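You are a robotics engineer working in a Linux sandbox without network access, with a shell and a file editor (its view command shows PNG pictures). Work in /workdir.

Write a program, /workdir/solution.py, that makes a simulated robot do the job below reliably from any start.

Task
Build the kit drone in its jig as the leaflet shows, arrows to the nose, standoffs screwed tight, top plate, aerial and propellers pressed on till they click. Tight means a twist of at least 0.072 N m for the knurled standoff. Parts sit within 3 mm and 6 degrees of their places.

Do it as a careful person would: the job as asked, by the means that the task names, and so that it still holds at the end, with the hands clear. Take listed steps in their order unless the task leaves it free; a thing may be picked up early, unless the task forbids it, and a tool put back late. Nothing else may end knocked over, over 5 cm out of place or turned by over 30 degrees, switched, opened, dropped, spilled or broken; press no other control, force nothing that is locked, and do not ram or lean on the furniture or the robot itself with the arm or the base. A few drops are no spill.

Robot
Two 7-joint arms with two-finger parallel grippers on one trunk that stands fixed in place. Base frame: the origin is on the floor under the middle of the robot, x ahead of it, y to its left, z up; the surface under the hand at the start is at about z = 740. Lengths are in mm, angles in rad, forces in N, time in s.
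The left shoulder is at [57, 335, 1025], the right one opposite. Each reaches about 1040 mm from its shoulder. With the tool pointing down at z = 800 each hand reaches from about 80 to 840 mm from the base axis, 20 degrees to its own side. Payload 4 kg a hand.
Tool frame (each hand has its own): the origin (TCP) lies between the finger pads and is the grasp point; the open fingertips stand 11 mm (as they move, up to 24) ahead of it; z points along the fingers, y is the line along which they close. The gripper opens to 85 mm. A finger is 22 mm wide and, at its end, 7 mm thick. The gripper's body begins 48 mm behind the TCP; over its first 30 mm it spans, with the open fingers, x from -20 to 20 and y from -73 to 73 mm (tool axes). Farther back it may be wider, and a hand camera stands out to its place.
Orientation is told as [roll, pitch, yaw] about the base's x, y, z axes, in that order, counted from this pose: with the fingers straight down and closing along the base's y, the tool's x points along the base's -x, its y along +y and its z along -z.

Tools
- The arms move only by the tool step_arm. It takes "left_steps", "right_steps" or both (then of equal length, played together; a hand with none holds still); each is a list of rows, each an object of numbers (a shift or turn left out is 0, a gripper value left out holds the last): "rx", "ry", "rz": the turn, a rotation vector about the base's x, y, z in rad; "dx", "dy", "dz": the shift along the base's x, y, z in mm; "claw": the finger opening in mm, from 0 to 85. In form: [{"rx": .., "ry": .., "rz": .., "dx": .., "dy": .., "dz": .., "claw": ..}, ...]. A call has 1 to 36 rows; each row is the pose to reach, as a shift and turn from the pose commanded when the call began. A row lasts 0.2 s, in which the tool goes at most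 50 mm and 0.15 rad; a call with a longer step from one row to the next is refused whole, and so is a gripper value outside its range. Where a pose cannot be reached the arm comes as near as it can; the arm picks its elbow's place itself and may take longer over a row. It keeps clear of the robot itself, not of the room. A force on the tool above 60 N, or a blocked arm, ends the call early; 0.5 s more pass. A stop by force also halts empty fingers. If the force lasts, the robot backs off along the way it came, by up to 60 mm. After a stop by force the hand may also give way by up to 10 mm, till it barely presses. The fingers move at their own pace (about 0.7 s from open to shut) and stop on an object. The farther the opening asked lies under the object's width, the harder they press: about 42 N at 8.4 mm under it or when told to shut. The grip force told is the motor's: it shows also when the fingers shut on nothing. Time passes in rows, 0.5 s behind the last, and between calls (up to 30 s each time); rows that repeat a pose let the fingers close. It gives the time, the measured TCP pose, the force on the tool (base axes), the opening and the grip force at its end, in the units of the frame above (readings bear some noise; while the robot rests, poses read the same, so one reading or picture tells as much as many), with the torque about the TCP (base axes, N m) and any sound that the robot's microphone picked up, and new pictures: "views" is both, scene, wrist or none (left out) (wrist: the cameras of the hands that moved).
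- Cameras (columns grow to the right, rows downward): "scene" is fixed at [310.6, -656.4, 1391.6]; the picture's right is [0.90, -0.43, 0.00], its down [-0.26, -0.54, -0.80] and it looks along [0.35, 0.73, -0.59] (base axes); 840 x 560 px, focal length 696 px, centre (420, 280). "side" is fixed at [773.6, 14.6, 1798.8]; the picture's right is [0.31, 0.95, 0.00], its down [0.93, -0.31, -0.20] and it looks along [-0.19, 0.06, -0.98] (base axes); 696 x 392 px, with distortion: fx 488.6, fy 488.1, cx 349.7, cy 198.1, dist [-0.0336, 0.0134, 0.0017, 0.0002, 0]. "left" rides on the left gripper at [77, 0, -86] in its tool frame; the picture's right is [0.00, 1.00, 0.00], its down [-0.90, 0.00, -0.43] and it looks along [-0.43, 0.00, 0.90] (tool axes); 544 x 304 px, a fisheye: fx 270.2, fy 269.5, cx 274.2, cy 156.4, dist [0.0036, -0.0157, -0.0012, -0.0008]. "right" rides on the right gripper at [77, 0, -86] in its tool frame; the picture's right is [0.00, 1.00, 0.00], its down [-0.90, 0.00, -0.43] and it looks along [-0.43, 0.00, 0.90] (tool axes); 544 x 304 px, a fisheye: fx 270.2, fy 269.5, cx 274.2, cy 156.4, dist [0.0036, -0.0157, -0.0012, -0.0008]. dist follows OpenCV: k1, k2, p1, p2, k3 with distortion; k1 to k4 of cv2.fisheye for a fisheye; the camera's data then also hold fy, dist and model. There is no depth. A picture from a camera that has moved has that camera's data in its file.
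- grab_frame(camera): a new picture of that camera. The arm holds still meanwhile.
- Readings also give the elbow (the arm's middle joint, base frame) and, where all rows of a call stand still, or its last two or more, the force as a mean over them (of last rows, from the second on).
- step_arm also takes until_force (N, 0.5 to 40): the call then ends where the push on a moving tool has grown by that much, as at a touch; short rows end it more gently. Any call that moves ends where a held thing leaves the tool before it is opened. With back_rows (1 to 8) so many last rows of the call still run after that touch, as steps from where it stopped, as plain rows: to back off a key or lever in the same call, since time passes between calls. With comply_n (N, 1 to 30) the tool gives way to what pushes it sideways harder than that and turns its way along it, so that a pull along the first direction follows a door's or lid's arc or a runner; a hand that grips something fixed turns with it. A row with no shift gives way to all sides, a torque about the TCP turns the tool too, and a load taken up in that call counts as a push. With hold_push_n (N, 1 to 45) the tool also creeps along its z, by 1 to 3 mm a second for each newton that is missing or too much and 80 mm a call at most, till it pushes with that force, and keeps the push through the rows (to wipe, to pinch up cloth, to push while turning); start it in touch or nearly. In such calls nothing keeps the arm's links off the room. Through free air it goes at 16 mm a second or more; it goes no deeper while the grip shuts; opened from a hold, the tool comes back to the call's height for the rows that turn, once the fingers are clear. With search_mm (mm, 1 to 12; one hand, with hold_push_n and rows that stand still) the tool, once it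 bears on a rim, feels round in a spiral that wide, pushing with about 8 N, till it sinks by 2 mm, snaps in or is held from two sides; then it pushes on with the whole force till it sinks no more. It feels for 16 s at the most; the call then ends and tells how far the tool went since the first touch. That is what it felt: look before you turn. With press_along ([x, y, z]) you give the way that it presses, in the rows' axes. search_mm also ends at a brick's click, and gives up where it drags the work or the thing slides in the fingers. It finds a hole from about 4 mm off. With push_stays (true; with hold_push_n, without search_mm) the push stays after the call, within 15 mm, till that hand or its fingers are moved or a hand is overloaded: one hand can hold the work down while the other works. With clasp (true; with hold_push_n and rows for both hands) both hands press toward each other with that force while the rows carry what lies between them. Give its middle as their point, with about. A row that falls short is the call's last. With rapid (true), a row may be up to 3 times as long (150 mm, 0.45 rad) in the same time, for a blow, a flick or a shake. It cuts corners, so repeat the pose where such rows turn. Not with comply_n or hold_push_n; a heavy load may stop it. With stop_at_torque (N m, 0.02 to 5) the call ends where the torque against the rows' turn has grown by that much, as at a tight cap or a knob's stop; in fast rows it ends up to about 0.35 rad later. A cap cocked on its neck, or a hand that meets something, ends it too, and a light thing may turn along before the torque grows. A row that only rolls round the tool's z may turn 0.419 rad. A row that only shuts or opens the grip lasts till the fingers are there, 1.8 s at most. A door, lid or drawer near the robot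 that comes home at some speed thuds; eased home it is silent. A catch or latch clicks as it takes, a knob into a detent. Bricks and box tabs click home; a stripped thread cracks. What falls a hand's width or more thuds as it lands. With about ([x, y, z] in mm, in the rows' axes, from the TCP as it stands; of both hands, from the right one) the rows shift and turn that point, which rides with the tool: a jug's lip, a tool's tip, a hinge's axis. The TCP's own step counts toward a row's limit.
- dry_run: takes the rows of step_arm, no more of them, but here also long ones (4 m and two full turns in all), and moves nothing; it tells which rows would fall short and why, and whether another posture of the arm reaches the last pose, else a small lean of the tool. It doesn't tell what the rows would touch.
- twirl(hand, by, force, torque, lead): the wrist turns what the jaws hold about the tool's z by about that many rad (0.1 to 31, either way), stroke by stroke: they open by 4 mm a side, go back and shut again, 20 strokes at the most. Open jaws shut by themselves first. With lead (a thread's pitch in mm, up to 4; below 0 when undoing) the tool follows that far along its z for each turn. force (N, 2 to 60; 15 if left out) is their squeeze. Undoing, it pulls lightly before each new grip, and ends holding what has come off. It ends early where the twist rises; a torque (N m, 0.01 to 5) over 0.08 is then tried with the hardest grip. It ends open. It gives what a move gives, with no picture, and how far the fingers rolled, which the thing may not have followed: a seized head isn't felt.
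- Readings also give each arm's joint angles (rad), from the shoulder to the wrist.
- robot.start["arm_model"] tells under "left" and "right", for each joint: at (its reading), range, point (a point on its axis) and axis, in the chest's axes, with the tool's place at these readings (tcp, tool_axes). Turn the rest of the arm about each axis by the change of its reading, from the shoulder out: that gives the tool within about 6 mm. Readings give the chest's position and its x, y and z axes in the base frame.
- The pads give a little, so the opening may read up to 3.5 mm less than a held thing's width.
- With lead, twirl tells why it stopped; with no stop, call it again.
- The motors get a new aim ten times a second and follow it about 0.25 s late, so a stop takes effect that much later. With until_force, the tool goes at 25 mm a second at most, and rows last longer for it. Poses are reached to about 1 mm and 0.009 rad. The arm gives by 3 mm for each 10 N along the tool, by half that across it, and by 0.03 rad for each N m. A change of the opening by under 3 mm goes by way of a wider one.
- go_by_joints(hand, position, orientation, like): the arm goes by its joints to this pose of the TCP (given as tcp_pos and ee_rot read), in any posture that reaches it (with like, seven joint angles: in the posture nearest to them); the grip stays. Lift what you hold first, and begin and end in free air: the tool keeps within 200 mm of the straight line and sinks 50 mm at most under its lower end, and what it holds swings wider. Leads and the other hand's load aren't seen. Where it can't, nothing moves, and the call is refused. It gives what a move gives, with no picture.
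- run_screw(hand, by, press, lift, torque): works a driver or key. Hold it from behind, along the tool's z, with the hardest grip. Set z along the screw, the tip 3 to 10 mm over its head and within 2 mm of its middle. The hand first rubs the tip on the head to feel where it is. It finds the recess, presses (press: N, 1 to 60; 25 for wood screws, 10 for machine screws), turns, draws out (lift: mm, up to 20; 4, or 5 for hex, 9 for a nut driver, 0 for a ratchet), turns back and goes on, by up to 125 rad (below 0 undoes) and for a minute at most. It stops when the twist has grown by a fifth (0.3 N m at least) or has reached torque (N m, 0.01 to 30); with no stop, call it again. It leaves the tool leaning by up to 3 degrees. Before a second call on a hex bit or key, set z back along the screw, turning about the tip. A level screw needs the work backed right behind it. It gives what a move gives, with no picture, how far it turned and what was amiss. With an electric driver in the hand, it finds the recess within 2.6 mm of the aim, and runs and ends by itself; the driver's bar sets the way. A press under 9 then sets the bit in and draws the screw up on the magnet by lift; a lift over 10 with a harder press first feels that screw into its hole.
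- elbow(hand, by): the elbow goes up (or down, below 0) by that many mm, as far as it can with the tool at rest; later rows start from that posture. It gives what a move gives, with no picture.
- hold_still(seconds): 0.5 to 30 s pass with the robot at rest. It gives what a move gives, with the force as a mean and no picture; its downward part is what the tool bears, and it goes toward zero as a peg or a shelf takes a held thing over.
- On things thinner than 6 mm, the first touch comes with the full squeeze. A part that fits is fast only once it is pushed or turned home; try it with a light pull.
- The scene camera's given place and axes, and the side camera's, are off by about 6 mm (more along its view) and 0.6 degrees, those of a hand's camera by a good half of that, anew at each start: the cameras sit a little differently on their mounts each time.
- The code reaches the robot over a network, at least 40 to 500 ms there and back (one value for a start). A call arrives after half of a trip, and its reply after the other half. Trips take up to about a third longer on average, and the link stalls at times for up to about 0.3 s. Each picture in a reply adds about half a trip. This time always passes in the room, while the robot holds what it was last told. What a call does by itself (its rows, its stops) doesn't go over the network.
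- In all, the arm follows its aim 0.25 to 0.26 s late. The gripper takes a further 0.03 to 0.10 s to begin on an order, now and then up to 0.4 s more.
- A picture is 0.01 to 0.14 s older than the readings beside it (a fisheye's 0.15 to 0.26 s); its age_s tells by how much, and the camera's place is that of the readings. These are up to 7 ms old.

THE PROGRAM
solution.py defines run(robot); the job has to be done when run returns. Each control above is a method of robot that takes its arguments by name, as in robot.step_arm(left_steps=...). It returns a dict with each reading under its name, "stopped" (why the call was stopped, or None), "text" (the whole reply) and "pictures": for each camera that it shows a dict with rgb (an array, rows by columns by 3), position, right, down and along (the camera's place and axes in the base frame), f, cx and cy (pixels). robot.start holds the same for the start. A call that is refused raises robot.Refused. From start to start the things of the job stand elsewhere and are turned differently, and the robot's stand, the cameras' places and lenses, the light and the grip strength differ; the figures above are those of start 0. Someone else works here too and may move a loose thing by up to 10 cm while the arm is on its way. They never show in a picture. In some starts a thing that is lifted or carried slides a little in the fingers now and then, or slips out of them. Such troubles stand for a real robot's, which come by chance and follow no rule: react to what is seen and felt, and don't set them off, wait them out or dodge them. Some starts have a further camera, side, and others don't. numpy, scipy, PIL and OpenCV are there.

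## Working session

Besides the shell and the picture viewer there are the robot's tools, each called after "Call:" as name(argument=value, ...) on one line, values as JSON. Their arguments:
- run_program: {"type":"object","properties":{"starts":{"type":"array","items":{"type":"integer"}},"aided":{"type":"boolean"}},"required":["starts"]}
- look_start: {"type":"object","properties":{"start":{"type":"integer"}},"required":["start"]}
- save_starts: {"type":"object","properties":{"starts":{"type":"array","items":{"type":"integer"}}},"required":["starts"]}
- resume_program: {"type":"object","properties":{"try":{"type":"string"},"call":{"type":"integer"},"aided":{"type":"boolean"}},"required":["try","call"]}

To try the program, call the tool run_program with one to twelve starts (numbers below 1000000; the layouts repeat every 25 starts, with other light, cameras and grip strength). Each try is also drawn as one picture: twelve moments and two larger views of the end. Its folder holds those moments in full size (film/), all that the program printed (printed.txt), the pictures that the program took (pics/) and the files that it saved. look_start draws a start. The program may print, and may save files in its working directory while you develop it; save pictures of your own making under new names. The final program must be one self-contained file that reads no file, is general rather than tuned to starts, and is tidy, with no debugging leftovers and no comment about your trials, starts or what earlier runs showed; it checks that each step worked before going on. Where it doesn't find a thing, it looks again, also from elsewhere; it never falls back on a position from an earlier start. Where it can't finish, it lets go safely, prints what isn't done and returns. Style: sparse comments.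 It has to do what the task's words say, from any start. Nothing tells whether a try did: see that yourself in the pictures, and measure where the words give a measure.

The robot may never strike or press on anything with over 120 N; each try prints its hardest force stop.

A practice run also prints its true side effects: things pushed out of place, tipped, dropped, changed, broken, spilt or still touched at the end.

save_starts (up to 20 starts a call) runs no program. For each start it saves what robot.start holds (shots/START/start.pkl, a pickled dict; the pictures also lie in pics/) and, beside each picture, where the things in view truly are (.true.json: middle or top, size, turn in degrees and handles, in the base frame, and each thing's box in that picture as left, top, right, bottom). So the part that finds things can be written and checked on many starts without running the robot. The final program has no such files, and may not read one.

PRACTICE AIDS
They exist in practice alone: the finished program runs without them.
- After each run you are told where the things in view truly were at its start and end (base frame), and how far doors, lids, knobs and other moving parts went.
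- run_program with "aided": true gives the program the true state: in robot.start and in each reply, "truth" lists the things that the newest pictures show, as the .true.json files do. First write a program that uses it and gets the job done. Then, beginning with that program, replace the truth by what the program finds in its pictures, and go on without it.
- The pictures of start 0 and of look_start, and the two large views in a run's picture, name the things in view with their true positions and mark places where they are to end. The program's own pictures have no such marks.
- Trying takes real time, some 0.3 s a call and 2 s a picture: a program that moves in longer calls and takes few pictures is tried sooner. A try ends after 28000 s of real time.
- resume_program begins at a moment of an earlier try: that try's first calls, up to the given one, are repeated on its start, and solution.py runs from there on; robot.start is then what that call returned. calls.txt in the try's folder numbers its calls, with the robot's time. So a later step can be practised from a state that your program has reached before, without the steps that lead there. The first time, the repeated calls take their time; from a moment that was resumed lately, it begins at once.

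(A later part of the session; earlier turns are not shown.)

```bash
head=head.replace("""self.part, self.take, self.held, self.width, self.span, self.cost = part, take, held, width, span, cost
""","""self.part, self.take, self.held, self.seen = part, take, held, held
        self.width, self.span, self.cost = width, span, cost
""")
head=head.replace("""                    cost += tight + 1.5 * ramp(gap(boxes[:6], T, self.rough), 12, -30)
                    cost += 0.5 * ramp(gap(boxes[6:], T, self.rough), 3, -4)
""","""                    cost += tight + 0.5 * ramp(gap(boxes, T, self.rough), 3, -4) + crowding(boxes, T, self.tall, 10)
""")
head=head.replace("""self.floor, self.cloud, self.rough, self.known = bench.floor, bench.cloud(part), bench.rough, {}
""","""self.floor, self.cloud, self.rough, self.known = bench.floor, bench.cloud(part), bench.rough, {}
        self.tall = self.rough[self.rough[:, 2] > self.floor + 35]
""")
head=head.replace("hand.posture(grip.take)[2]","hand.posture(grip.take).roll").replace("hand.posture(T)[2]","hand.posture(T).roll")
tail='''# ---------------------------------------------------------------- building

TRIES, TIGHT = 12, 0.11
PECKS = [(0, 0), (0, 0)] + [(r * np.cos(a), r * np.sin(a)) for r in (1.3, 2.4) for a in np.arange(4) * 2.4 + r]


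class Seat:
    """A part's place on the drone. Below rim above it the part meets its guides; below engaged it is in them."""

    def __init__(self, kind, place, rim, engaged, force, base=None):
        self.kind, self.place, self.rim, self.engaged, self.force = kind, place, rim, engaged, force
        self.base, self.part = base, None
        self.clicks = kind in (TOP, AERIAL, *PROPELLERS.values())

    def goals(self, jig):
        return [jig @ self.place @ flat(0, 0, 0, yaw) for yaw in np.arange(0, 6.2, self.kind.spin or np.pi / 8)]

    def miss(self, jig, T):
        """How far a pose is off this seat: sideways, upward and by angle."""
        miss = min((offset(goal, T) for goal in self.goals(jig)), key=lambda miss: norm(miss[3:]))
        return norm(miss[:2]), miss[2], norm(miss[3:] if self.kind.spin else miss[3:5])


def build_order():
    paint = {corner: BLUE if corner[0] == corner[1] else ORANGE for corner in CORNERS}
    plate = Seat(BOTTOM, pose(), 6, 1.5, 6)
    arms = {c: Seat(ARMS[paint[c]], arm_seat(*c), 15.7, 2, 12, plate) for c in CORNERS}
    return [plate, *arms.values(),
            *(Seat(POST, arm_seat(*c, PLATE + ARM), 10.7, 6.2, 6, plate) for c in CORNERS),
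            Seat(BOARDS[GREEN], pose(Z * PLATE), 18.7, 2, 10, plate),
            Seat(BOARDS[RED], pose(Z * (PLATE + BOARD)), 10.7, 2, 10, plate),
            Seat(CAMERA, pose((CRADLE_X, 0, PLATE)), 8.5, 2, 6, plate),
            Seat(TOP, pose(Z * (PLATE + ARM + STANDOFF + 0.5)), 6.5, 3, 8, plate),
            Seat(AERIAL, pose((SOCKET_X, 0, SOCKET - 10)), 10, 8.2, 4, plate),
            *(Seat(PROPELLERS[paint[c]], arm_seat(*c) @ pose((ARM_LENGTH, 0, BELL)), 10.7, 6.5, 4, arms[c])
              for c in sorted(CORNERS, key=lambda c: paint[c] == BLUE))]


def fit_held(view, grip, held):
    """Refines a part's pose between the pads, in the tool frame. Gives pose and support."""
    spread = (2, 1, 0.03, 0.003, 0.1, 0.1 if grip.part.kind.spin else 0.001)
    T, support = fit([view], grip.part.kind.shape, view.tool @ held, spread, (), (5, 3, 2), view.tool[:3, :3])
    return inverse(view.tool) @ T, support


class Builder(Bench):
    def holding(self, hand):
        return abs(hand.opening - hand.load.width) < 4

    def reach_down(self, hand, T, part):
        if not hand.move(T, stride=5, until_force=4) and not hand.near(T, 2, 0.03):
            raise Setback(f"a finger met something beside the {part.kind.name}")

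    def take(self, hand, grip):
        """Shuts the fingers on a part, after a last look that it is still there."""
        part, shape, T = grip.part, grip.part.kind.shape, grip.take
        part.tried.append(grip.held)
        self.call_up(hand)
        self.travel(hand, raised(T, 50), Room(self, part).judge(T, grip.span)[1])
        seen, support = fit([hand.look()], shape, part.pose, RESTING, self.beside(part), (4, 2))
        note("hover", part.kind.name, f"{support:.2f}", offset(part.pose, seen) * DEG)  # DEV
        if support < 0.2 or norm(apply(seen, shape.middle) - part.middle) > 2.5:
            raise Setback(f"the {part.kind.name} has moved")
        self.reach_down(hand, T, part)
        hand.grip(grip.width - 9)
        grip.held = nudged(pose(), offset(pose(), inverse(hand.tool) @ T) * [1, 0, 1, 0, 1, 0]) @ grip.held
        grip.seen, support = fit_held(hand.look(), grip, grip.held)
        note("taken", part.kind.name, f"{support:.2f}", offset(grip.held, grip.seen) * DEG, DEV['held'](part.kind.name, grip.held))  # DEV
        if abs(hand.opening - grip.width) > 4 or (part.upright and grip.width and support < 0.15):
            raise Setback(f"the fingers did not close well on the {part.kind.name}")
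        hand.load = grip

    def pick(self, hand, grip):
        self.take(hand, grip)
        if not hand.move(raised(hand.order, 25), stride=5, until_force=15) or not self.holding(hand):
            raise Setback(f"the {grip.part.kind.name} did not come up")
        DEV['picked'](self, hand)  # DEV

    def check_hold(self, hand, view):
        """Makes sure that the part has not slid. The aerial can't be stood down, so its slide is allowed for."""
        grip, kind = hand.load, hand.load.part.kind
        now, support = fit_held(view, grip, grip.seen)
        T = view.tool @ grip.seen
        moves = abs(Edges(view, kind.shape, T, (), 2).jacobian(T[:3, 3]) @ offset(T, view.tool @ now))
        note("hold", kind.name, f"{support:.2f} {np.percentile(moves, 90):.2f}", DEV['held'](kind.name, grip.seen))  # DEV
        if not self.holding(hand):
            raise Setback(f"the {kind.name} slipped out of the fingers")
        if support < 0.25 or (moves > 1.7).mean() > 0.1:
            guesses = [pose(X * x, turn(Y * pitch)) @ grip.seen for x in (-3, 0, 3) for pitch in np.arange(-4, 5) * 0.05]
            now, support = max((fit_held(view, grip, guess) for guess in guesses if kind is AERIAL),
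                               key=lambda found: found[1], default=(now, 0))
            if support < 0.35:
                raise Setback(f"the {kind.name} has slid in the fingers")
            note("slid", f"{support:.2f}", offset(grip.seen, now) * DEG)  # DEV
            grip.held = grip.seen = now

    def sight(self, hand, view, seat, goal):
        """The goal, shifted to where the view shows the part that bears the seat; those have some play."""
        if not seat.base:
            return goal
        base = seat.base.part
        others = self.beside(base) + [(seat.kind.shape, view.tool @ hand.load.held)]
        T, support = fit([view], base.kind.shape, base.pose, (2, 2, 0.05, 1e-3, 1e-3, 0.03), others, (6, 3, 2))
        if support > 0.35:
            base.pose = T
        miss = offset(self.jig @ seat.place, base.pose @ inverse(seat.base.place) @ seat.place)
        note("sight", f"{support:.2f}", miss * DEG)  # DEV
        return nudged(goal, miss * [1, 1, 0, 0, 0, base.kind is BOTTOM])

    def let_go(self, hand):
        grip = hand.load
        if hand.force[2] > 2:
            hand.play([raised(hand.order, 0.6 * hand.force[2])])
        grip.part.pose, hand.load = hand.tool @ grip.held, None
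        hand.grip(Room(self, grip.part).judge(raised(hand.tool, 1), grip.width)[1])
        for _ in range(3 * (abs(hand.tool[2, 1]) > 0.3)):
            hand.move(hand.order @ pose(Z * -5))
            hand.grip(hand.opening + 9)
        hand.move(hand.order @ pose(Z * -35), stride=9)

    def put_down(self, hand, goal):
        T = hand.load.tool(goal)
        self.travel(hand, raised(T, 20))
        hand.move(raised(T, -1), stride=2.5, until_force=3)
        self.let_go(hand)

    def lay_aside(self, hand):
        """Puts what the hand holds on a free spot, upright if it can."""
        grip = hand.load
        grip.part.pose, room = hand.tool @ grip.held, Room(self, grip.part)
        self.put_down(hand, min(layings(grip, self.free_spots(grip.part)), key=lambda T: room.cost(
            hand, grip.tool(T), grip.width) + 0.1 * abs(hand.posture(grip.tool(T)).roll - hand.roll)))
        grip.part.tried.clear()

    def fetch(self, part):
        """Brings a part that is awkward to take onto a free spot, upright."""
        grips, spots, middle = list(pinches(part, part.kind.fetches)), self.free_spots(part), part.kind.shape.middle
        for grip in grips:
            T = laid(grip)
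            grip.cost += 4 * norm(swing(T[:3, 2], Z)) + abs(apply(T, middle)[2] - middle[2]) / 8
        way = plan(self, grips, lambda grip: layings(grip, spots))
        if way is None:
            raise Setback(f"there is no way to take the {part.kind.name}")
        hand, grip, goal = way
        self.pick(hand, grip)
        self.put_down(hand, goal)
        part.tried.clear()

    def insert(self, hand, seat, goal):
        """Lowers the held part into its guides, feeling for them if it lands on their rim."""
        grip = hand.load
        self.travel(hand, raised(grip.tool(goal), seat.rim + 12))
        for shift in PECKS:
            view = hand.look()
            self.check_hold(hand, view)
            T = pose((*shift, 0)) @ grip.tool(self.sight(hand, view, seat, goal))
            hand.move(raised(T, seat.rim + 3), stride=4, until_force=seat.force)
            hand.move(raised(T, -3), stride=1.2, until_force=seat.force)
            note("peck", seat.kind.name, np.array(shift), offset(T, hand.tool)[:3], hand.force, self.link.state.get("heard"))  # DEV
            if offset(T, hand.tool)[2] < seat.engaged and self.holding(hand):
                return
            hand.move(raised(T, seat.rim + 8), stride=8)
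        raise Setback(f"the {seat.kind.name} did not go in")

    def press(self, hand, clicks):
        """Pushes straight down in small steps until more clicks have been heard, then takes the push off."""
        start = hand.tool
        spot = start[:2, 3]
        for _ in range(14):
            force = hand.force
            if force[2] > 21 or self.link.clicks > clicks:
                break
            shift = (spot - hand.tool[:2, 3] + 0.3 * force[:2] * (norm(force[:2]) > 1.5)
                     - 0.6 * unit(spot - hand.shoulder[:2]) * (force[2] > 2))
            hand.play([pose((*shift, -3)) @ hand.order])
        hand.move(raised(start, hand.tool[2, 3] - start[2, 3]), stride=5)

    def screw(self, part, point):
        """Spins a standoff down its stud in long strokes, then tightens it. Tells whether it is tight."""
        T = aim(point + Z * (15 + fingertip(12)), 0)
        hand = min(self.hands, key=lambda h: h.strain(h.rolled(T, np.pi)) + 0.3 * h.parked)
        T = hand.rolled(T, 2 * np.pi - 0.5)
        self.call_up(hand)
        self.travel(hand, raised(T, 30), 22)
        self.reach_down(hand, T, part)

        def stroke(way):
            return [hand.order @ flat(0, 0, 0, way * 0.405 * k) for k in range(14)]

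        for _ in range(10):
            if not hand.play(stroke(1), 8.5, stop_at_torque=0.04):
                break
            hand.play(stroke(-1) + [T], 19)
        note("strokes", _)  # DEV
        for _ in range(4):
            reply = self.link.call("twirl", hand=hand.name, by=6, force=25, torque=TIGHT, lead=0.8)
            note("screw", reply["stopped"], reply.get("fingers rolled"))  # DEV
            hand.rebase()
            if "torque asked" in reply["text"]:
                break
            hand.move(aim(T[:3, 3], lean_and_yaw(hand.order)[1]))
        hand.move(raised(hand.order, 35), stride=12)
        return "torque asked" in reply["text"]

    def inspect(self, part, seat):
        """Measures a placed part, and tells whether it sits where it should."""
        goal = min(seat.goals(self.jig), key=lambda goal: norm(offset(goal, part.pose)[3:]))
        point = apply(goal, part.kind.shape.middle)
        views = self.look_twice(self.nearest_hand(point), point)
        score, part.pose = Search(part.kind, views, self.things(part), self.table).measure(goal, views)
        note("inspect", part.kind.name, f"{score:.2f}", offset(goal, part.pose) * DEG)  # DEV
        aside, above, angle = seat.miss(self.jig, part.pose)
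        return score > (0.36 if part.kind is CAMERA else LIKELY) and aside < 3 and abs(above) < 2 and angle < 0.09

    def attempt(self, seat):
        """One step toward filling a seat: a look round, a fetch, or the fitting itself."""
        kind, goals = seat.kind, seat.goals(self.jig)
        loose = [part for part in self.parts if part.kind is kind and not part.fitted]
        if self.stale or not loose:
            return self.look_round()
        part = min(loose, key=lambda p: norm(p.middle - goals[0][:3, 3]))
        way = plan(self, pinches(part, kind.grips), lambda _: goals, 3)
        hand = way[0] if way else self.nearest_hand(part.middle)
        self.locate(part, hand, way and hand.posture(way[1].take).roll)

        aside, above, angle = seat.miss(self.jig, part.pose)
        caught, clicks = aside < 4 and above < seat.engaged and part.upright, self.link.clicks
        if caught and seat.clicks and angle < 0.5:
            way = plan(self, pinches(part, kind.grips), lambda _: [part.pose])
            if not way:
                raise Setback(f"there is no way to press the {kind.name}")
            hand, grip, goal = way
            self.take(hand, grip)
        elif not (caught and kind is POST):
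            most = np.inf if kind is AERIAL else 2.5 * part.upright
            way = plan(self, pinches(part, kind.grips), lambda _: goals, most)
            if not way:
                return self.fetch(part)
            hand, grip, goal = way
            self.pick(hand, grip)
            self.insert(hand, seat, goal)
        if seat.clicks:
            self.press(hand, clicks)
            if seat.base.kind is not BOTTOM:
                # An arm swings a little on its pins; its propeller is the handle to centre it by.
                hand.move(pose(offset(hand.order, grip.tool(goal))[:3] * (1, 1, 0)) @ hand.order, until_force=4)
        if hand.load:
            self.let_go(hand)

        tight = kind is not POST or self.screw(part, (seat.base.part.pose @ seat.place)[:3, 3])
        if (self.inspect(part, seat) and tight) or (seat.clicks and self.link.clicks > clicks):
            seat.part, part.fitted = part, True

    def recover(self):
        """Leaves both hands empty and clear of the work."""
        for hand in self.hands * 3:
            with contextlib.suppress(Setback):
                if hand.load and self.holding(hand) and "left the tool" not in str(self.link.state.get("stopped")):
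                    self.lay_aside(hand)
        for hand in self.hands:
            if hand.load and self.holding(hand):
                hand.move(raised(hand.order, self.floor + 40 - hand.order[2, 3]), stride=5, until_force=3)
            if hand.load:
                part = hand.load.part
                part.pose, hand.load = hand.tool @ hand.load.held, None
                part.pose[2, 3] = self.floor + 5
            if hand.tool[2, 3] < self.floor + 130:
                hand.grip(hand.opening + 12)
                hand.move(hand.order @ pose(Z * -40), stride=8)

    def persist(self, step, done):
        """Repeats a step until it is done, looking round afresh after every third setback."""
        setbacks = 0
        for _ in range(TRIES):
            try:
                step()
            except Setback as setback:
                print(f"Setback: {setback}.")
                note("SETBACK", setback)  # DEV
                setbacks += 1
                self.stale |= setbacks % 3 == 0
                self.recover()
            if done():
                return True
        return False

    def build(self, seats):
        if self.persist(self.set_up, lambda: self.jig is not None):
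            for seat in seats:
                checkpoint(self, seats, seat)  # DEV
                if not self.persist(lambda: self.attempt(seat), lambda: seat.part):
                    break


def run(robot):
    builder, seats = Builder(robot), build_order()
    builder.build(seats)
    for hand in builder.hands:
        builder.persist(lambda: builder.park(hand), lambda: hand.parked)
    missing = [seat.kind.name for seat in seats if not seat.part]
    print("Not fitted: " + ", ".join(missing) + "." if missing else "The drone is built.")
'''
open(p,'w').write(head+tail)

p='/workdir/dev/hooks.py';s=open(p).read()
a=s.index("def _held(*a):")
s=s[:a]+'''def _held(*a):
    with open('held.pkl', 'ab') as f: pickle.dump((DEV['n'],) + a, f)
    return DEV['n']
DEV['held'] = _held
DEV['picked'] = lambda b, h: None
RESTORE = None
def checkpoint(b, seats, seat):
    k = seats.index(seat)
    note('CHECKPOINT', k, 'call', DEV['n'], 't', DEV['t'])
    pickle.dump(dict(jig=b.jig, floor=b.floor, boards=[T for _, T in b.boards], table=b.table.__dict__, seats=[b.parts.index(s.part) for s in seats[:k]],
                     parts=[(p.kind.name, p.pose, p.fitted) for p in b.parts], state={k: v for k, v in b.link.state.items() if k != 'pictures'},
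                     hands=[(h.camera.__dict__, h.biases, h.order, h.doubt) for h in b.hands]), open(f'cp{k}.pkl', 'wb'))
def restore(b, seats, name):
    d = pickle.load(open(name, 'rb'))
    b.jig, b.floor, b.boards = d['jig'], d['floor'], list(zip((JIG, TRAY), d['boards']))
    b.table = Table.__new__(Table); b.table.__dict__.update(d['table']); b.rough = b.table.cloud()
    for n, T, f in d['parts']:
        b.parts.append(Part(next(k for k in KIT if k.name == n), T)); b.parts[-1].fitted = f
    for s, i in zip(seats, d.get('seats', ())): s.part = b.parts[i]
    for h, (c, bi, o, do) in zip(b.hands, d['hands']):
        h.camera.__dict__.update(c); h.biases = bi; h.order, h.doubt = (o, do) if h.near(o, 3, .03) else (h.tool, 1.0)
_link, _build = Link.__init__, Builder.build
def _init(self, robot):
    _link(self, robot)
    if RESTORE: self.state = {**pickle.load(open(RESTORE, 'rb'))['state'], **self.state}
def _rebuild(self, seats):
    if not RESTORE: _build(self, seats)
    else:
        restore(self, seats, RESTORE)
        for seat in seats:
            if not seat.part:
                checkpoint(self, seats, seat)
                if not self.persist(lambda: self.attempt(seat), lambda: seat.part): break
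    print("done", sum(p.fitted for p in self.parts), DEV['t'], round(time.time() - DEV['t0']), round(time.process_time()))
Link.__init__, Builder.build = _init, _rebuild
'''
open(p,'w').write(s)
E
bash dev/mk.sh
```

```text
(no output)
```

```bash
cd /workdir && wc -l src/*.py dev/* solution.py && cat dev/mk.sh && cat dev/sh.sh && cat dev/hooks.py
```

```text
    77 src/a_geom.py
   162 src/b_shape.py
   146 src/c_parts.py
   239 src/d_view.py
   234 src/e_hand.py
   205 src/f_find.py
   213 src/g_bench.py
   412 src/h_build.py
    57 dev/an.py
    57 dev/base.py
    66 dev/cam.py
    82 dev/exp_base.py
    63 dev/hooks.py
     6 dev/mk.sh
    55 dev/pf.py
    64 dev/pmodels.py
     2 dev/sh.sh
  1751 solution.py
  3891 total
#!/bin/bash
# dev build: mk.sh [checkpoint file] [extra file]
cd /workdir; cat src/*.py dev/hooks.py > solution.py
[ -n "$1" ] && echo "RESTORE = '/workdir/runs/$1'" >> solution.py
[ -n "$2" ] && cat $2 >> solution.py
python3 -c "import ast;ast.parse(open('solution.py').read())"; python3 -m pyflakes solution.py 2>/dev/null | head
#!/bin/bash
awk -v a=$2 -v b=$3 '$1 ~ /^[0-9]+$/ {n=$1} n>=a && n<=b' /workdir/runs/$1/trace.txt | grep -vE 'hold_still|grab_frame' | sed -E "s/step_arm //; s/'until_force': /uf/; s/ claw=None//; s/ q=\[[^]]*\]//; s/stopped in row/ST/; s/\(left hand\)|\(right hand\)//; s/the force on the tool changed by as much as was asked; the commanded pose now lies on the row's line, as far along as the tool got/force/; s/ t=[0-9.]+//; s/ \{\}//; s/, /,/g; s/  +/ /g" | cut -c1-${4:-220}


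# ---- DEV hooks
import pickle, time, os
np.set_printoptions(suppress=True, precision=2, linewidth=170)
DEV = dict(n=0, t=0, pics=0, log=open('trace.txt', 'w', buffering=1), t0=time.time())
def trace(control, a, r):
    DEV['n'] += 1
    DEV['t'] = r.get('t', DEV['t'])
    h = a.get('hand') or a.get('camera') or ('left' if 'left_steps' in a else 'right')
    std = ('t:', 'left_', 'right_', 'chest', 'left joints', 'right joints', 'taken')
    extra = ' | '.join(l for l in r['text'].split('\n') if not l.startswith(std))
    rows = a.get(h + '_steps', [])
    s = f"{DEV['n']} t={DEV['t']} {control} {h} n={len(rows)} { {k: v for k, v in a.items() if not k.endswith('steps') and k not in ('hand', 'camera')} }"
    if rows: s += f" d={np.array([rows[-1].get(k, 0) for k in ('dx', 'dy', 'dz')])} claw={rows[0].get('claw')}"
    if h + '_tcp_pos' in r: s += f" p={r[h + '_tcp_pos']} r={r[h + '_ee_rot']} F={r[h + '_contact_force']} M={r[h + '_torque']} o={r[h + '_opening']} g={r[h + '_gripper_force']}" + (f" q={r[h + '_joint angles']}" if len(rows) > 4 else '')
    DEV['last'] = s + ' ' + extra
    print(DEV['last'], file=DEV['log'])
def keep(view, picture, hand):
    view.n = DEV['n']
    p = dict(picture, hand=hand.name, n=DEV['n'], opening=hand.opening, truth=hand.link.state.get('truth'), cal=(hand.camera.mount, hand.camera.bias), tag=DEV.get('tag'))
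    p['rgb'] = cv2.imencode('.png', p['rgb'])[1]
    with open('views.pkl', 'ab') as f: pickle.dump(p, f)
def note(*a):
    print('#', *a, file=DEV['log'])
def show(T):
    return f"{T[:3, 3]} yaw={np.degrees(heading(T)):.1f} tilt={np.degrees(np.arccos(np.clip(T[2, 2], -1, 1))):.1f}"
DEG = np.array([1, 1, 1, 57.3, 57.3, 57.3])
def _held(*a):
    with open('held.pkl', 'ab') as f: pickle.dump((DEV['n'],) + a, f)
    return DEV['n']
DEV['held'] = _held
DEV['picked'] = lambda b, h: None
RESTORE = None
def checkpoint(b, seats, seat):
    k = seats.index(seat)
    note('CHECKPOINT', k, 'call', DEV['n'], 't', DEV['t'])
    pickle.dump(dict(jig=b.jig, floor=b.floor, boards=[T for _, T in b.boards], table=b.table.__dict__, seats=[b.parts.index(s.part) for s in seats[:k]],
                     parts=[(p.kind.name, p.pose, p.fitted) for p in b.parts], state={k: v for k, v in b.link.state.items() if k != 'pictures'},
                     hands=[(h.camera.__dict__, h.biases, h.order, h.doubt) for h in b.hands]), open(f'cp{k}.pkl', 'wb'))
def restore(b, seats, name):
    d = pickle.load(open(name, 'rb'))
    b.jig, b.floor, b.boards = d['jig'], d['floor'], list(zip((JIG, TRAY), d['boards']))
    b.table = Table.__new__(Table); b.table.__dict__.update(d['table']); b.rough = b.table.cloud()
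    for n, T, f in d['parts']:
        b.parts.append(Part(next(k for k in KIT if k.name == n), T)); b.parts[-1].fitted = f
    for s, i in zip(seats, d.get('seats', ())): s.part = b.parts[i]
    for h, (c, bi, o, do) in zip(b.hands, d['hands']):
        h.camera.__dict__.update(c); h.biases = bi; h.order, h.doubt = (o, do) if h.near(o, 3, .03) else (h.tool, 1.0)
_link, _build = Link.__init__, Builder.build
def _init(self, robot):
    _link(self, robot)
    if RESTORE: self.state = {**pickle.load(open(RESTORE, 'rb'))['state'], **self.state}
def _rebuild(self, seats):
    if not RESTORE: _build(self, seats)
    else:
        restore(self, seats, RESTORE)
        for seat in seats:
            if not seat.part:
                checkpoint(self, seats, seat)
                if not self.persist(lambda: self.attempt(seat), lambda: seat.part): break
    print("done", sum(p.fitted for p in self.parts), DEV['t'], round(time.time() - DEV['t0']), round(time.process_time()))
Link.__init__, Builder.build = _init, _rebuild
```

```bash
cd /workdir && cat src/a_geom.py src/b_shape.py src/c_parts.py
```

```text
"""Builds the racing drone kit in its jig, finding every part with the hand cameras."""
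import collections
import contextlib
import functools
import itertools

import cv2
import numpy as np
from scipy import ndimage
from scipy.spatial import ConvexHull
from scipy.spatial.transform import Rotation

X, Y, Z = np.eye(3)
HANDS = ("left", "right")
CORNERS = ((1, 1), (1, -1), (-1, 1), (-1, -1))


# ---------------------------------------------------------------- geometry

def turn(vector):
    return cv2.Rodrigues(np.array(vector, float))[0]


def rotvec(matrix):
    return Rotation.from_matrix(matrix).as_rotvec()


def norm(v):
    return np.sqrt(np.einsum("...i,...i", v, v))


def unit(v):
    return v / (norm(v)[..., None] + 1e-20)


def ramp(v, low, high):
    return np.clip((v - low) / (high - low), 0, 1)


def pose(at=(0, 0, 0), rot=np.eye(3)):
    T = np.eye(4)
    T[:3, :3], T[:3, 3] = rot, at
    return T


def flat(x, y, z, yaw=0.0):
    return pose((x, y, z), turn(Z * yaw))


def inverse(T):
    return pose(-T[:3, 3] @ T[:3, :3], T[:3, :3].T)


def apply(T, points):
    return np.asarray(points, float) @ T[:3, :3].T + T[:3, 3]


def raised(T, dz):
    return pose(Z * dz) @ T


def heading(T):
    return np.arctan2(T[1, 0] - T[0, 1], T[0, 0] + T[1, 1])


def nudged(T, step):
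    return pose(T[:3, 3] + step[:3], turn(step[3:]) @ T[:3, :3])


def offset(A, B):
    """The shift and turn that take pose A to pose B."""
    return np.r_[B[:3, 3] - A[:3, 3], rotvec(B[:3, :3] @ A[:3, :3].T)]


def swing(a, b):
    """The shortest turn from one unit vector to another, as a rotation vector."""
    return unit(np.cross(a, b) + 1e-9 * X) * np.arccos(np.clip(a @ b, -1, 1))


# ---------------------------------------------------------------- solid models

(ANY, HOLE, CARBON, BLACK, STEEL, WHITE, GOLD, WOOD, MAT,
 YELLOW, BLUE, ORANGE, PURPLE, RED, GREEN, HAND) = range(16)


def lathe(paint, x, y, *rings, sides=20):
    """A convex solid of revolution from (radius, height) rings."""
    a = np.arange(sides) * 2 * np.pi / sides
    grow = 1 + (np.pi / sides) ** 2 / 4
    return np.array([(x + r * grow * np.cos(t), y + r * grow * np.sin(t), z)
                     for r, z in rings for t in a]), paint


def rod(paint, x, y, r, z0, z1, sides=20):
    return lathe(paint, x, y, (r, z0), (r, z1), sides=sides)


def pin(x, y, r, z0, z1):
    return lathe(STEEL, x, y, (r, z0), (r, z1 - 1.5 * r), (0.45 * r, z1), sides=12)


def slab(paint, outline, z0, z1):
    return np.array([(x, y, z) for z in (z0, z1) for x, y in outline], float), paint


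def box(paint, x0, x1, y0, y1, z0, z1):
    return slab(paint, ((x0, y0), (x1, y0), (x1, y1), (x0, y1)), z0, z1)


def arrow(paint, tail, neck, tip, shaft, head, z):
    return [box(paint, tail, neck + 0.5, -shaft, shaft, z - 0.2, z),
            slab(paint, ((neck, -head), (tip, 0), (neck, head)), z - 0.2, z)]


def moved(T, solid):
    return apply(T, solid[0]), solid[1]


class Shape:
    """A union of painted convex solids, with sample points on its edges and skin."""

    def __init__(self, solids, spacing=1.5):
        self.solids, self.corners = solids, np.concatenate([v for v, _ in solids])
        self.paints = np.array([paint for _, paint in solids])
        low, high = self.corners.min(0), self.corners.max(0)
        self.middle = (low + high) / 2
        self.radius = norm(self.corners - self.middle).max()
        rng = np.random.default_rng(0)
        planes, ends, faces, triangles, first = [], [], [], [], 0
        for v, _ in solids:
            hull = ConvexHull(v)
            planes.append(np.unique(hull.equations.round(6) + 0.0, axis=0))
            triangles.append(v[hull.simplices])
            normals = hull.equations[:, :3]
            for k in range(3):
                other = hull.neighbors[:, k]
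                real = (other > np.arange(len(other))) & ((normals * normals[other]).sum(1) < 0.9999)
                ends.append(np.delete(hull.simplices, k, 1)[real] + first)
                faces.append(np.stack([normals, normals[other]], 1)[real])
            first += len(v)
        self.owner = np.repeat(np.arange(len(planes)), [len(p) for p in planes])
        self.planes = np.concatenate(planes)

        ends, faces = np.concatenate(ends), np.concatenate(faces)
        span = self.corners[ends[:, 1]] - self.corners[ends[:, 0]]
        count = np.ceil(norm(span) / spacing).astype(int)
        which = np.repeat(np.arange(len(ends)), count)
        share = np.concatenate([(np.arange(n) + 0.5) / n for n in count])
        self.edge_at = self.corners[ends[which, 0]] + span[which] * share[:, None]
        self.edge_span = (span / count[:, None])[which]
        self.edge_faces = faces[which]
        self.crease = (faces[which, 0] * faces[which, 1]).sum(1) < 0.75
        self.ends, self.share = ends[which], share  # DEV

        t = np.concatenate(triangles)
        area = norm(np.cross(t[:, 1] - t[:, 0], t[:, 2] - t[:, 0])) / 2
        pick = rng.choice(len(t), int(area.sum() / (2 * spacing ** 2)), p=area / area.sum())
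        self.skin = np.einsum("nk,nkj->nj", rng.dirichlet((1, 1, 1), len(pick)), t[pick])
        cloud = np.r_[self.corners, self.edge_at, self.skin]
        self.cloud = cloud[np.unique(np.floor(cloud / (2 * spacing)), axis=0, return_index=True)[1]]

    def cast(self, T, eye, rays):
        """Distance, paint and surface normal where each unit ray first meets the shape."""
        depth, paint, normal = np.full(len(rays), np.inf), np.zeros(len(rays), int), np.zeros_like(rays)
        eye, rays = apply(inverse(T), eye), rays @ T[:3, :3]
        near = np.flatnonzero(norm(np.cross(rays, self.middle - eye)) < self.radius)
        height = self.planes[:, :3] @ eye + self.planes[:, 3]
        outside = np.isin(self.owner, self.owner[height > 0])
        front, back = np.flatnonzero(height > 0), np.flatnonzero((height <= 0) & outside)
        if not len(near) or not len(front):
            return depth, paint, normal
        scaled = (-self.planes[:, :3] / np.where(height == 0, -1e-9, height)[:, None]).astype(np.float32)
        beams = rays[near].T.astype(np.float32)
        solids, starts = np.unique(self.owner[front], return_index=True)
        closeness = scaled[front] @ beams
        enter = np.array([part.min(0) for part in np.split(closeness, starts[1:])])
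        starts = np.unique(self.owner[back], return_index=True)[1]
        leave = np.array([part.max(0) for part in np.split(scaled[back] @ beams, starts[1:])])
        enter[enter <= leave] = 0
        best = enter.max(0)
        hit = best > 0
        face = front[(closeness[:, hit] == best[hit]).argmax(0)]
        depth[near[hit]] = 1 / best[hit]
        paint[near[hit]] = self.paints[solids[enter[:, hit].argmax(0)]]
        normal[near[hit]] = self.planes[face, :3] @ T[:3, :3].T
        return depth, paint, normal

    @functools.lru_cache(None)
    def portrait(self, *toward):
        """Points, paints and weights of the shape seen from one side; a rim round it has negative weights."""
        side, pitch = turn(swing(Z, unit(np.array(toward, float)))), (self.radius + 5) / 28
        grid = np.c_[np.mgrid[-28:29, -28:29].reshape(2, -1).T * pitch, np.full(57 * 57, -220)]
        eye, rays = self.middle + 220 * side[:, 2], unit(grid) @ side.T
        depth, paint, _ = self.cast(pose(), eye, rays)
        gap, nearest = ndimage.distance_transform_edt(np.isinf(depth).reshape(57, 57), return_indices=True)
        gap, nearest = gap.ravel() * pitch, (nearest[0] * 57 + nearest[1]).ravel()
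        points, paints, weights, rng = [], [], [], np.random.default_rng(0)
        for p in np.unique(paint[paint > HOLE]):
            share = np.sqrt((paint == p).sum()) * (2 if p >= YELLOW or p == WHITE else 1)
            rim = (paint[nearest] == p) & (gap > 1.2) & (gap < 3 + pitch)
            for mask, total in ((paint == p, share), (rim, -0.7 * share * min(rim.sum() / 15, 1))):
                index = rng.permutation(np.flatnonzero(mask))[:70]
                points.append(eye + rays[index] * depth[nearest[index], None])
                paints += [p] * len(index)
                weights += [total / max(len(index), 1)] * len(index)
        weights = np.array(weights)
        return np.concatenate(points), np.array(paints), weights / weights.clip(0).sum()


def cast_all(things, eye, rays):
    """Like Shape.cast for several placed shapes; also tells which one each ray met."""
    casts = [shape.cast(T, eye, rays) for shape, T in things]
    which, each = np.argmin([c[0] for c in casts], 0), np.arange(len(rays))
    return [np.array([c[k] for c in casts])[which, each] for k in range(3)] + [which]


def fingertip(opening):
    """How far the fingertips stand ahead of the TCP."""
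    return 24.5 - 57.15 + np.sqrt(57.15 ** 2 - (opening / 2 - 5.5) ** 2)


def finger_solids(opening):
    tip, w, solids = fingertip(opening), opening / 2, []
    for s in (1, -1):
        for half, section in (
                (11.2, ((w, tip), (w + 7.5, tip), (w + 7.5, tip - 38), (w, tip - 38))),
                (8, ((w + 7, tip - 3), (w + 12, tip - 20), (w + 16, tip - 40), (w + 7, tip - 40))),
                (14, ((w + 1, tip - 38), (w + 30, tip - 42), (w + 33, tip - 54), (w + 1, tip - 54))),
                (20, ((w + 1, tip - 42), (w + 14, tip - 42), (25, -75), (3, -75))),
                (14, ((w + 18, tip - 46), (w + 32, tip - 50), (66 + w / 5, -66), (20, -75)))):
            solids.append((np.array([(x, s * y, z) for x in (half, -half) for y, z in section]), HAND))
    return solids


def wall(paint, x0, x1, y0, y1, z0, z1, bevel):
    """A box whose top edges are bevelled."""
    dx, dy = np.sign(x1 - x0) * bevel, np.sign(y1 - y0) * bevel
    return np.r_[box(paint, x0, x1, y0, y1, z0, z1 - 1.4 * bevel)[0],
                 box(paint, x0 + dx, x1 - dx, y0 + dy, y1 - dy, z0, z1)[0][4:]], paint


# ---------------------------------------------------------------- the kit (mm; x to the nose, z up)

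STUD, ARM_ANGLE, ARM_LENGTH, BOARD_PIN = (34, 19), np.radians(55), 76, 15.25
JIG_HEIGHT, PLATE, ARM, STANDOFF, BOARD, BELL, SOCKET = 10, 3, 5, 25.5, 8, 22.6, 17
CRADLE_X, SOCKET_X = 56, -64


def arm_seat(a, b, z=PLATE):
    return flat(a * STUD[0], b * STUD[1], z, np.arctan2(b * np.sin(ARM_ANGLE), a * np.cos(ARM_ANGLE)))


def jig_solids():
    solids = [box(WOOD, -99.5, 99.5, -107.5, 107.5, -JIG_HEIGHT, 0), *arrow(RED, 81, 88.9, 96.9, 2.4, 6.7, 0.1),
              wall(WOOD, 70.5, 77.1, -8, 8, 0, 6, 1.6), wall(WOOD, -76.4, -83, -7, 7, 0, 6, 1.6)]
    for s in (1, -1):
        solids += [wall(WOOD, x0, x1, s * y0, s * y1, 0, 6, 1.6)
                   for x0, x1, y0, y1 in ((-12, 12, 22.4, 30.1), (58, 69, 14.4, 21), (-74, -62, 10.4, 17))]
    for a, b in CORNERS:
        solids.append(rod(CARBON, *apply(arm_seat(a, b), X * ARM_LENGTH)[:2], 11, 0, 2.2, 32))
    return solids


def tray_solids():
    solids = [box(WOOD, -96.7, 96.7, -67.5, 67.5, -6, 0)]
    for x, y in zip((-79, -41, -3, 35), (-54, -18, 18, 54)):
        solids += [rod(WOOD, x, 0, 5.5, 0, 10), pin(x, 0, 2, 10, 15), pin(79, y, 1.5, 0, 6.5)]
    return solids


def bottom_solids():
    solids = [box(CARBON, -34, 34, -22, 22, 0, PLATE), box(CARBON, -76, -30, -10, 10, 0, PLATE),
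              box(CARBON, 30, 69.8, -14, 14, 0, PLATE),
              wall(YELLOW, 42.4, 46.2, -13.5, 13.5, PLATE, 11.5, 1.2),
              wall(YELLOW, 65.8, 69.6, -13.5, 13.5, PLATE, 6.5, 1.2),
              rod(YELLOW, SOCKET_X, 0, 6.9, PLATE, SOCKET), rod(HOLE, SOCKET_X, 0, 2.8, PLATE, SOCKET + 0.05)]
    for s in (1, -1):
        solids += [box(HOLE, -9, 9, s * 2.5, s * 9.5, -0.05, PLATE + 0.05),
                   wall(YELLOW, 46, 66, s * 9.8, s * 13.5, PLATE, 11.5, 1.2)]
    for a, b in CORNERS:
        root, peg = apply(arm_seat(a, b), [X * -6, X * 16])[:, :2]
        solids += [(np.r_[rod(CARBON, *root, 7.9, 0, PLATE)[0], rod(CARBON, *peg, 7.9, 0, PLATE)[0]], CARBON),
                   pin(a * STUD[0], b * STUD[1], 2.5, PLATE, 18.7), pin(*peg, 1.5, PLATE, 10.7),
                   pin(a * BOARD_PIN, b * BOARD_PIN, 1.5, PLATE, 21.7)]
    return solids


def arm_solids(paint):
    solids = [slab(CARBON, [(x, s * y) for s in (1, -1) for x, y in ((-6.9, 7.85), (24, 7.85), (40, 5.6))], 0, 4.8),
              box(CARBON, 39, 70, -5.6, 5.6, 0, 4.8), rod(CARBON, ARM_LENGTH, 0, 13.2, 0, 4.8, 28),
              rod(BLACK, ARM_LENGTH, 0, 12.7, 4.8, 8.8, 28), rod(paint, ARM_LENGTH, 0, 12.55, 8.8, BELL, 28),
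              pin(ARM_LENGTH, 0, 2.4, 22, 33.2), box(paint, 38.5, 59.3, -5.9, 5.9, -0.05, 6.7),
              box(WHITE, 25.1, 30.8, -3.3, 3.3, 4.8, 7.4), box(BLACK, 30.8, 38.5, -2.6, 2.6, 4.8, 6.2),
              rod(HOLE, 0, 0, 2.9, -0.05, 4.85, 16), rod(HOLE, 16, 0, 2, -0.05, 4.85, 12)]
    return solids + [rod(HOLE, ARM_LENGTH + 8 * np.cos(a), 8 * np.sin(a), 2.95, 20, BELL + 0.05, 12)
                     for a in np.arange(5) * 0.4 * np.pi]


def board_solids(paint):
    solids = [box(paint, -18.8, 18.8, -18.8, 18.8, 3, 5), box(WHITE, -18.4, -12.7, -5.9, 5.9, 5, 7.6),
              *arrow(WHITE, 0.5, 8, 15.5, 2.3, 6, 5.1)]
    for a, b in CORNERS:
        solids += [rod(STEEL, a * BOARD_PIN, b * BOARD_PIN, 3.45, 0, BOARD, 14),
                   rod(HOLE, a * BOARD_PIN, b * BOARD_PIN, 1.9, -0.05, BOARD + 0.05, 12)]
    if paint == GREEN:
        return solids + [box(BLACK, x - 2.3, x + 2.3, s * 8.65, s * 13.35, 5, 5.6) for x in (-6, 0, 6) for s in (1, -1)]
    return solids + [box(BLACK, -10.6, -1.9, -4.55, 4.55, 5, 6), box(BLACK, -2, 2, -13, -9, 5, 6),
                     box(STEEL, -3.5, 3.5, 8.4, 14, 5, 7.2)]


def camera_solids():
    return [box(WHITE, -9.25, 9.25, -9.25, 9.25, 0, 18.7),
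            moved(pose(Z * 11, turn(Y * np.pi / 2)), rod(BLACK, 0, 0, 6.2, 9, 17.5))]


def standoff_solids():
    return [rod(PURPLE, 0, 0, 5.92, 0, STANDOFF), pin(0, 0, 2.5, 24, 32.3), rod(HOLE, 0, 0, 2.8, -0.05, 5, 12)]


def top_solids():
    solids = [box(CARBON, -45.8, 61.5, -15, 15, 0.5, 2.8), box(CARBON, -25.5, 25.5, -13.7, 13.7, 2.8, 9),
              *arrow(WHITE, -12, 0, 12, 3.6, 9.8, 9.1)]
    for a, b in CORNERS:
        solids += [rod(YELLOW, a * STUD[0], b * STUD[1], 6.9, 0, 6.6),
                   rod(HOLE, a * STUD[0], b * STUD[1], 3, -0.05, 6.65, 16)]
    return solids + [box(HOLE, 43, 56.7, s * 3.1, s * 9.9, 0.45, 2.85) for s in (1, -1)]


def aerial_solids():
    return [rod(GOLD, 0, 0, 2.5, 0, 10, 12), rod(RED, 0, 0, 4.9, 10, 25.7), rod(BLACK, 0, 0, 1.8, 25, 56, 12),
            lathe(RED, 0, 0, (7.8, 54.4), (7.8, 70.3), (6.5, 71.8))]


BLADE = ((6, 2.9, 6.8, -2.4, 4.4), (12, 5.4, 7.2, -5, 2.7), (18, 6.4, 7.8, -7.4, 1.8), (24, 7.2, 8, -6.7, 2),
         (34, 8.3, 7.7, -3.8, 2.8), (44, 8.7, 6.8, -1.3, 3.8), (51, 8, 6.3, -0.2, 4.3), (55, 5, 5.6, 0.1, 4.5),
         (57, 0.9, 5, 0.3, 4.8))


def propeller_solids(paint):
    side = 1 if paint == BLUE else -1
    ribs = [[(x, side * y0, z0 + d) for d in (-0.4, 0.4)] + [(x, side * y1, z1 + d) for d in (-0.2, 0.2)]
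            for x, y0, z0, y1, z1 in BLADE]
    blades = [(np.array(a + b) * (s, s, 1), paint) for a, b in zip(ribs, ribs[1:]) for s in (1, -1)]
    return [rod(paint, 0, 0, 6.85, 0, 10), rod(HOLE, 0, 0, 2.7, -0.05, 10.05, 16)] + blades


def around(x, z, width, bite, count=8):
    """Pinch sites all round an upright cylinder: middle, closing axis, width, and how far the tips go past."""
    return [((x, 0, z), turn(Z * a) @ Y, width, bite) for a in np.arange(count) * np.pi / count]


def blade_sites(side):
    return [((s * x, s * side * y, 5.2), unit(np.array([0, -0.36 * s * side, 1])), 0, 5)
            for x, y in ((26, 0.7), (35, 2.3), (44, 3.7)) for s in (1, -1)]


class Kind:
    """A sort of part: its model, telltale paint, the sides it can lie on, and where it can be pinched."""

    def __init__(self, name, solids, key, lying, grips, fetches=(), spin=2 * np.pi):
        self.name, self.shape, self.key, self.spin = name, Shape(solids), key, spin
        self.rests = [turn(swing(unit(np.array(down, float)), -Z)) for down in (-Z, *lying)]
        self.grips, self.fetches = grips, [*grips, *fetches]


BOTTOM = Kind("bottom plate", bottom_solids(), YELLOW, [Z], around(SOCKET_X, 12, 14, 5),
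              [((CRADLE_X, 0, 7.5), Y, 27.5, 4), ((0, 0, 2), Y, 44, 1.2)])
TOP = Kind("top plate", top_solids(), YELLOW, [Z], [((0, 0, 6.5), X, 52, 2.7), ((0, 0, 6.5), Y, 28, 2.7)],
           [((0, 0, 2), Y, 30, 5)])
ARMS = {paint: Kind(f"{name} arm", arm_solids(paint), paint, [Y, -Y, (-0.3, 0.6, 0.8), (-0.3, -0.6, 0.8)],
                    [((49, 0, 4), Y, 12, 2.8)], [*around(ARM_LENGTH, 15, 25.2, 7), ((49, 0, 3.3), Z, 6.7, 5)])
        for paint, name in ((BLUE, "blue"), (ORANGE, "orange"))}
PROPELLERS = {paint: Kind(f"{name} propeller", propeller_solids(paint), paint, [Z, Y, (0, 1, 1), (0, 1, -1)],
                          [((0, 0, 6), Y, 13.7, 4.5)], blade_sites(1 if paint == BLUE else -1), np.pi)
              for paint, name in ((BLUE, "blue"), (ORANGE, "orange"))}
BOARDS = {paint: Kind(name, board_solids(paint), paint, [Z], [((0, 0, 4), X, 37.6, 2.5)],
                      [((0, 0, 4), Y, 37.6, 2.5), *(((*at[:2], 4), Z, 8, 5) for at in np.r_[[X, Y, -X, -Y]] * 14)])
          for paint, name in ((GREEN, "motor board"), (RED, "flight controller"))}
AERIAL = Kind("aerial", aerial_solids(), RED, [(1, 0, -0.07)], around(0, 63, 15.6, 7), around(0, 18, 9.8, 4), spin=0)
POST = Kind("standoff", standoff_solids(), PURPLE, [X], around(0, 18, 12, 6), spin=0)
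CAMERA = Kind("camera", camera_solids(), WHITE, [Y, -Y, Z, -X], [((0, 0, 14.5), Y, 19, 4.5)],
              [((0, 0, 9.4), Y, 19, 6), ((0, 0, 9.4), Z, 19, 6), ((4, 0, 12), X, 26.8, 6)])
KIT = {BOTTOM: 1, TOP: 1, **dict.fromkeys([*ARMS.values(), *PROPELLERS.values()], 2),
       AERIAL: 1, **dict.fromkeys(BOARDS.values(), 1), POST: 4, CAMERA: 1}
JIG, TRAY = Shape(jig_solids(), 3), Shape(tray_solids(), 2)
```

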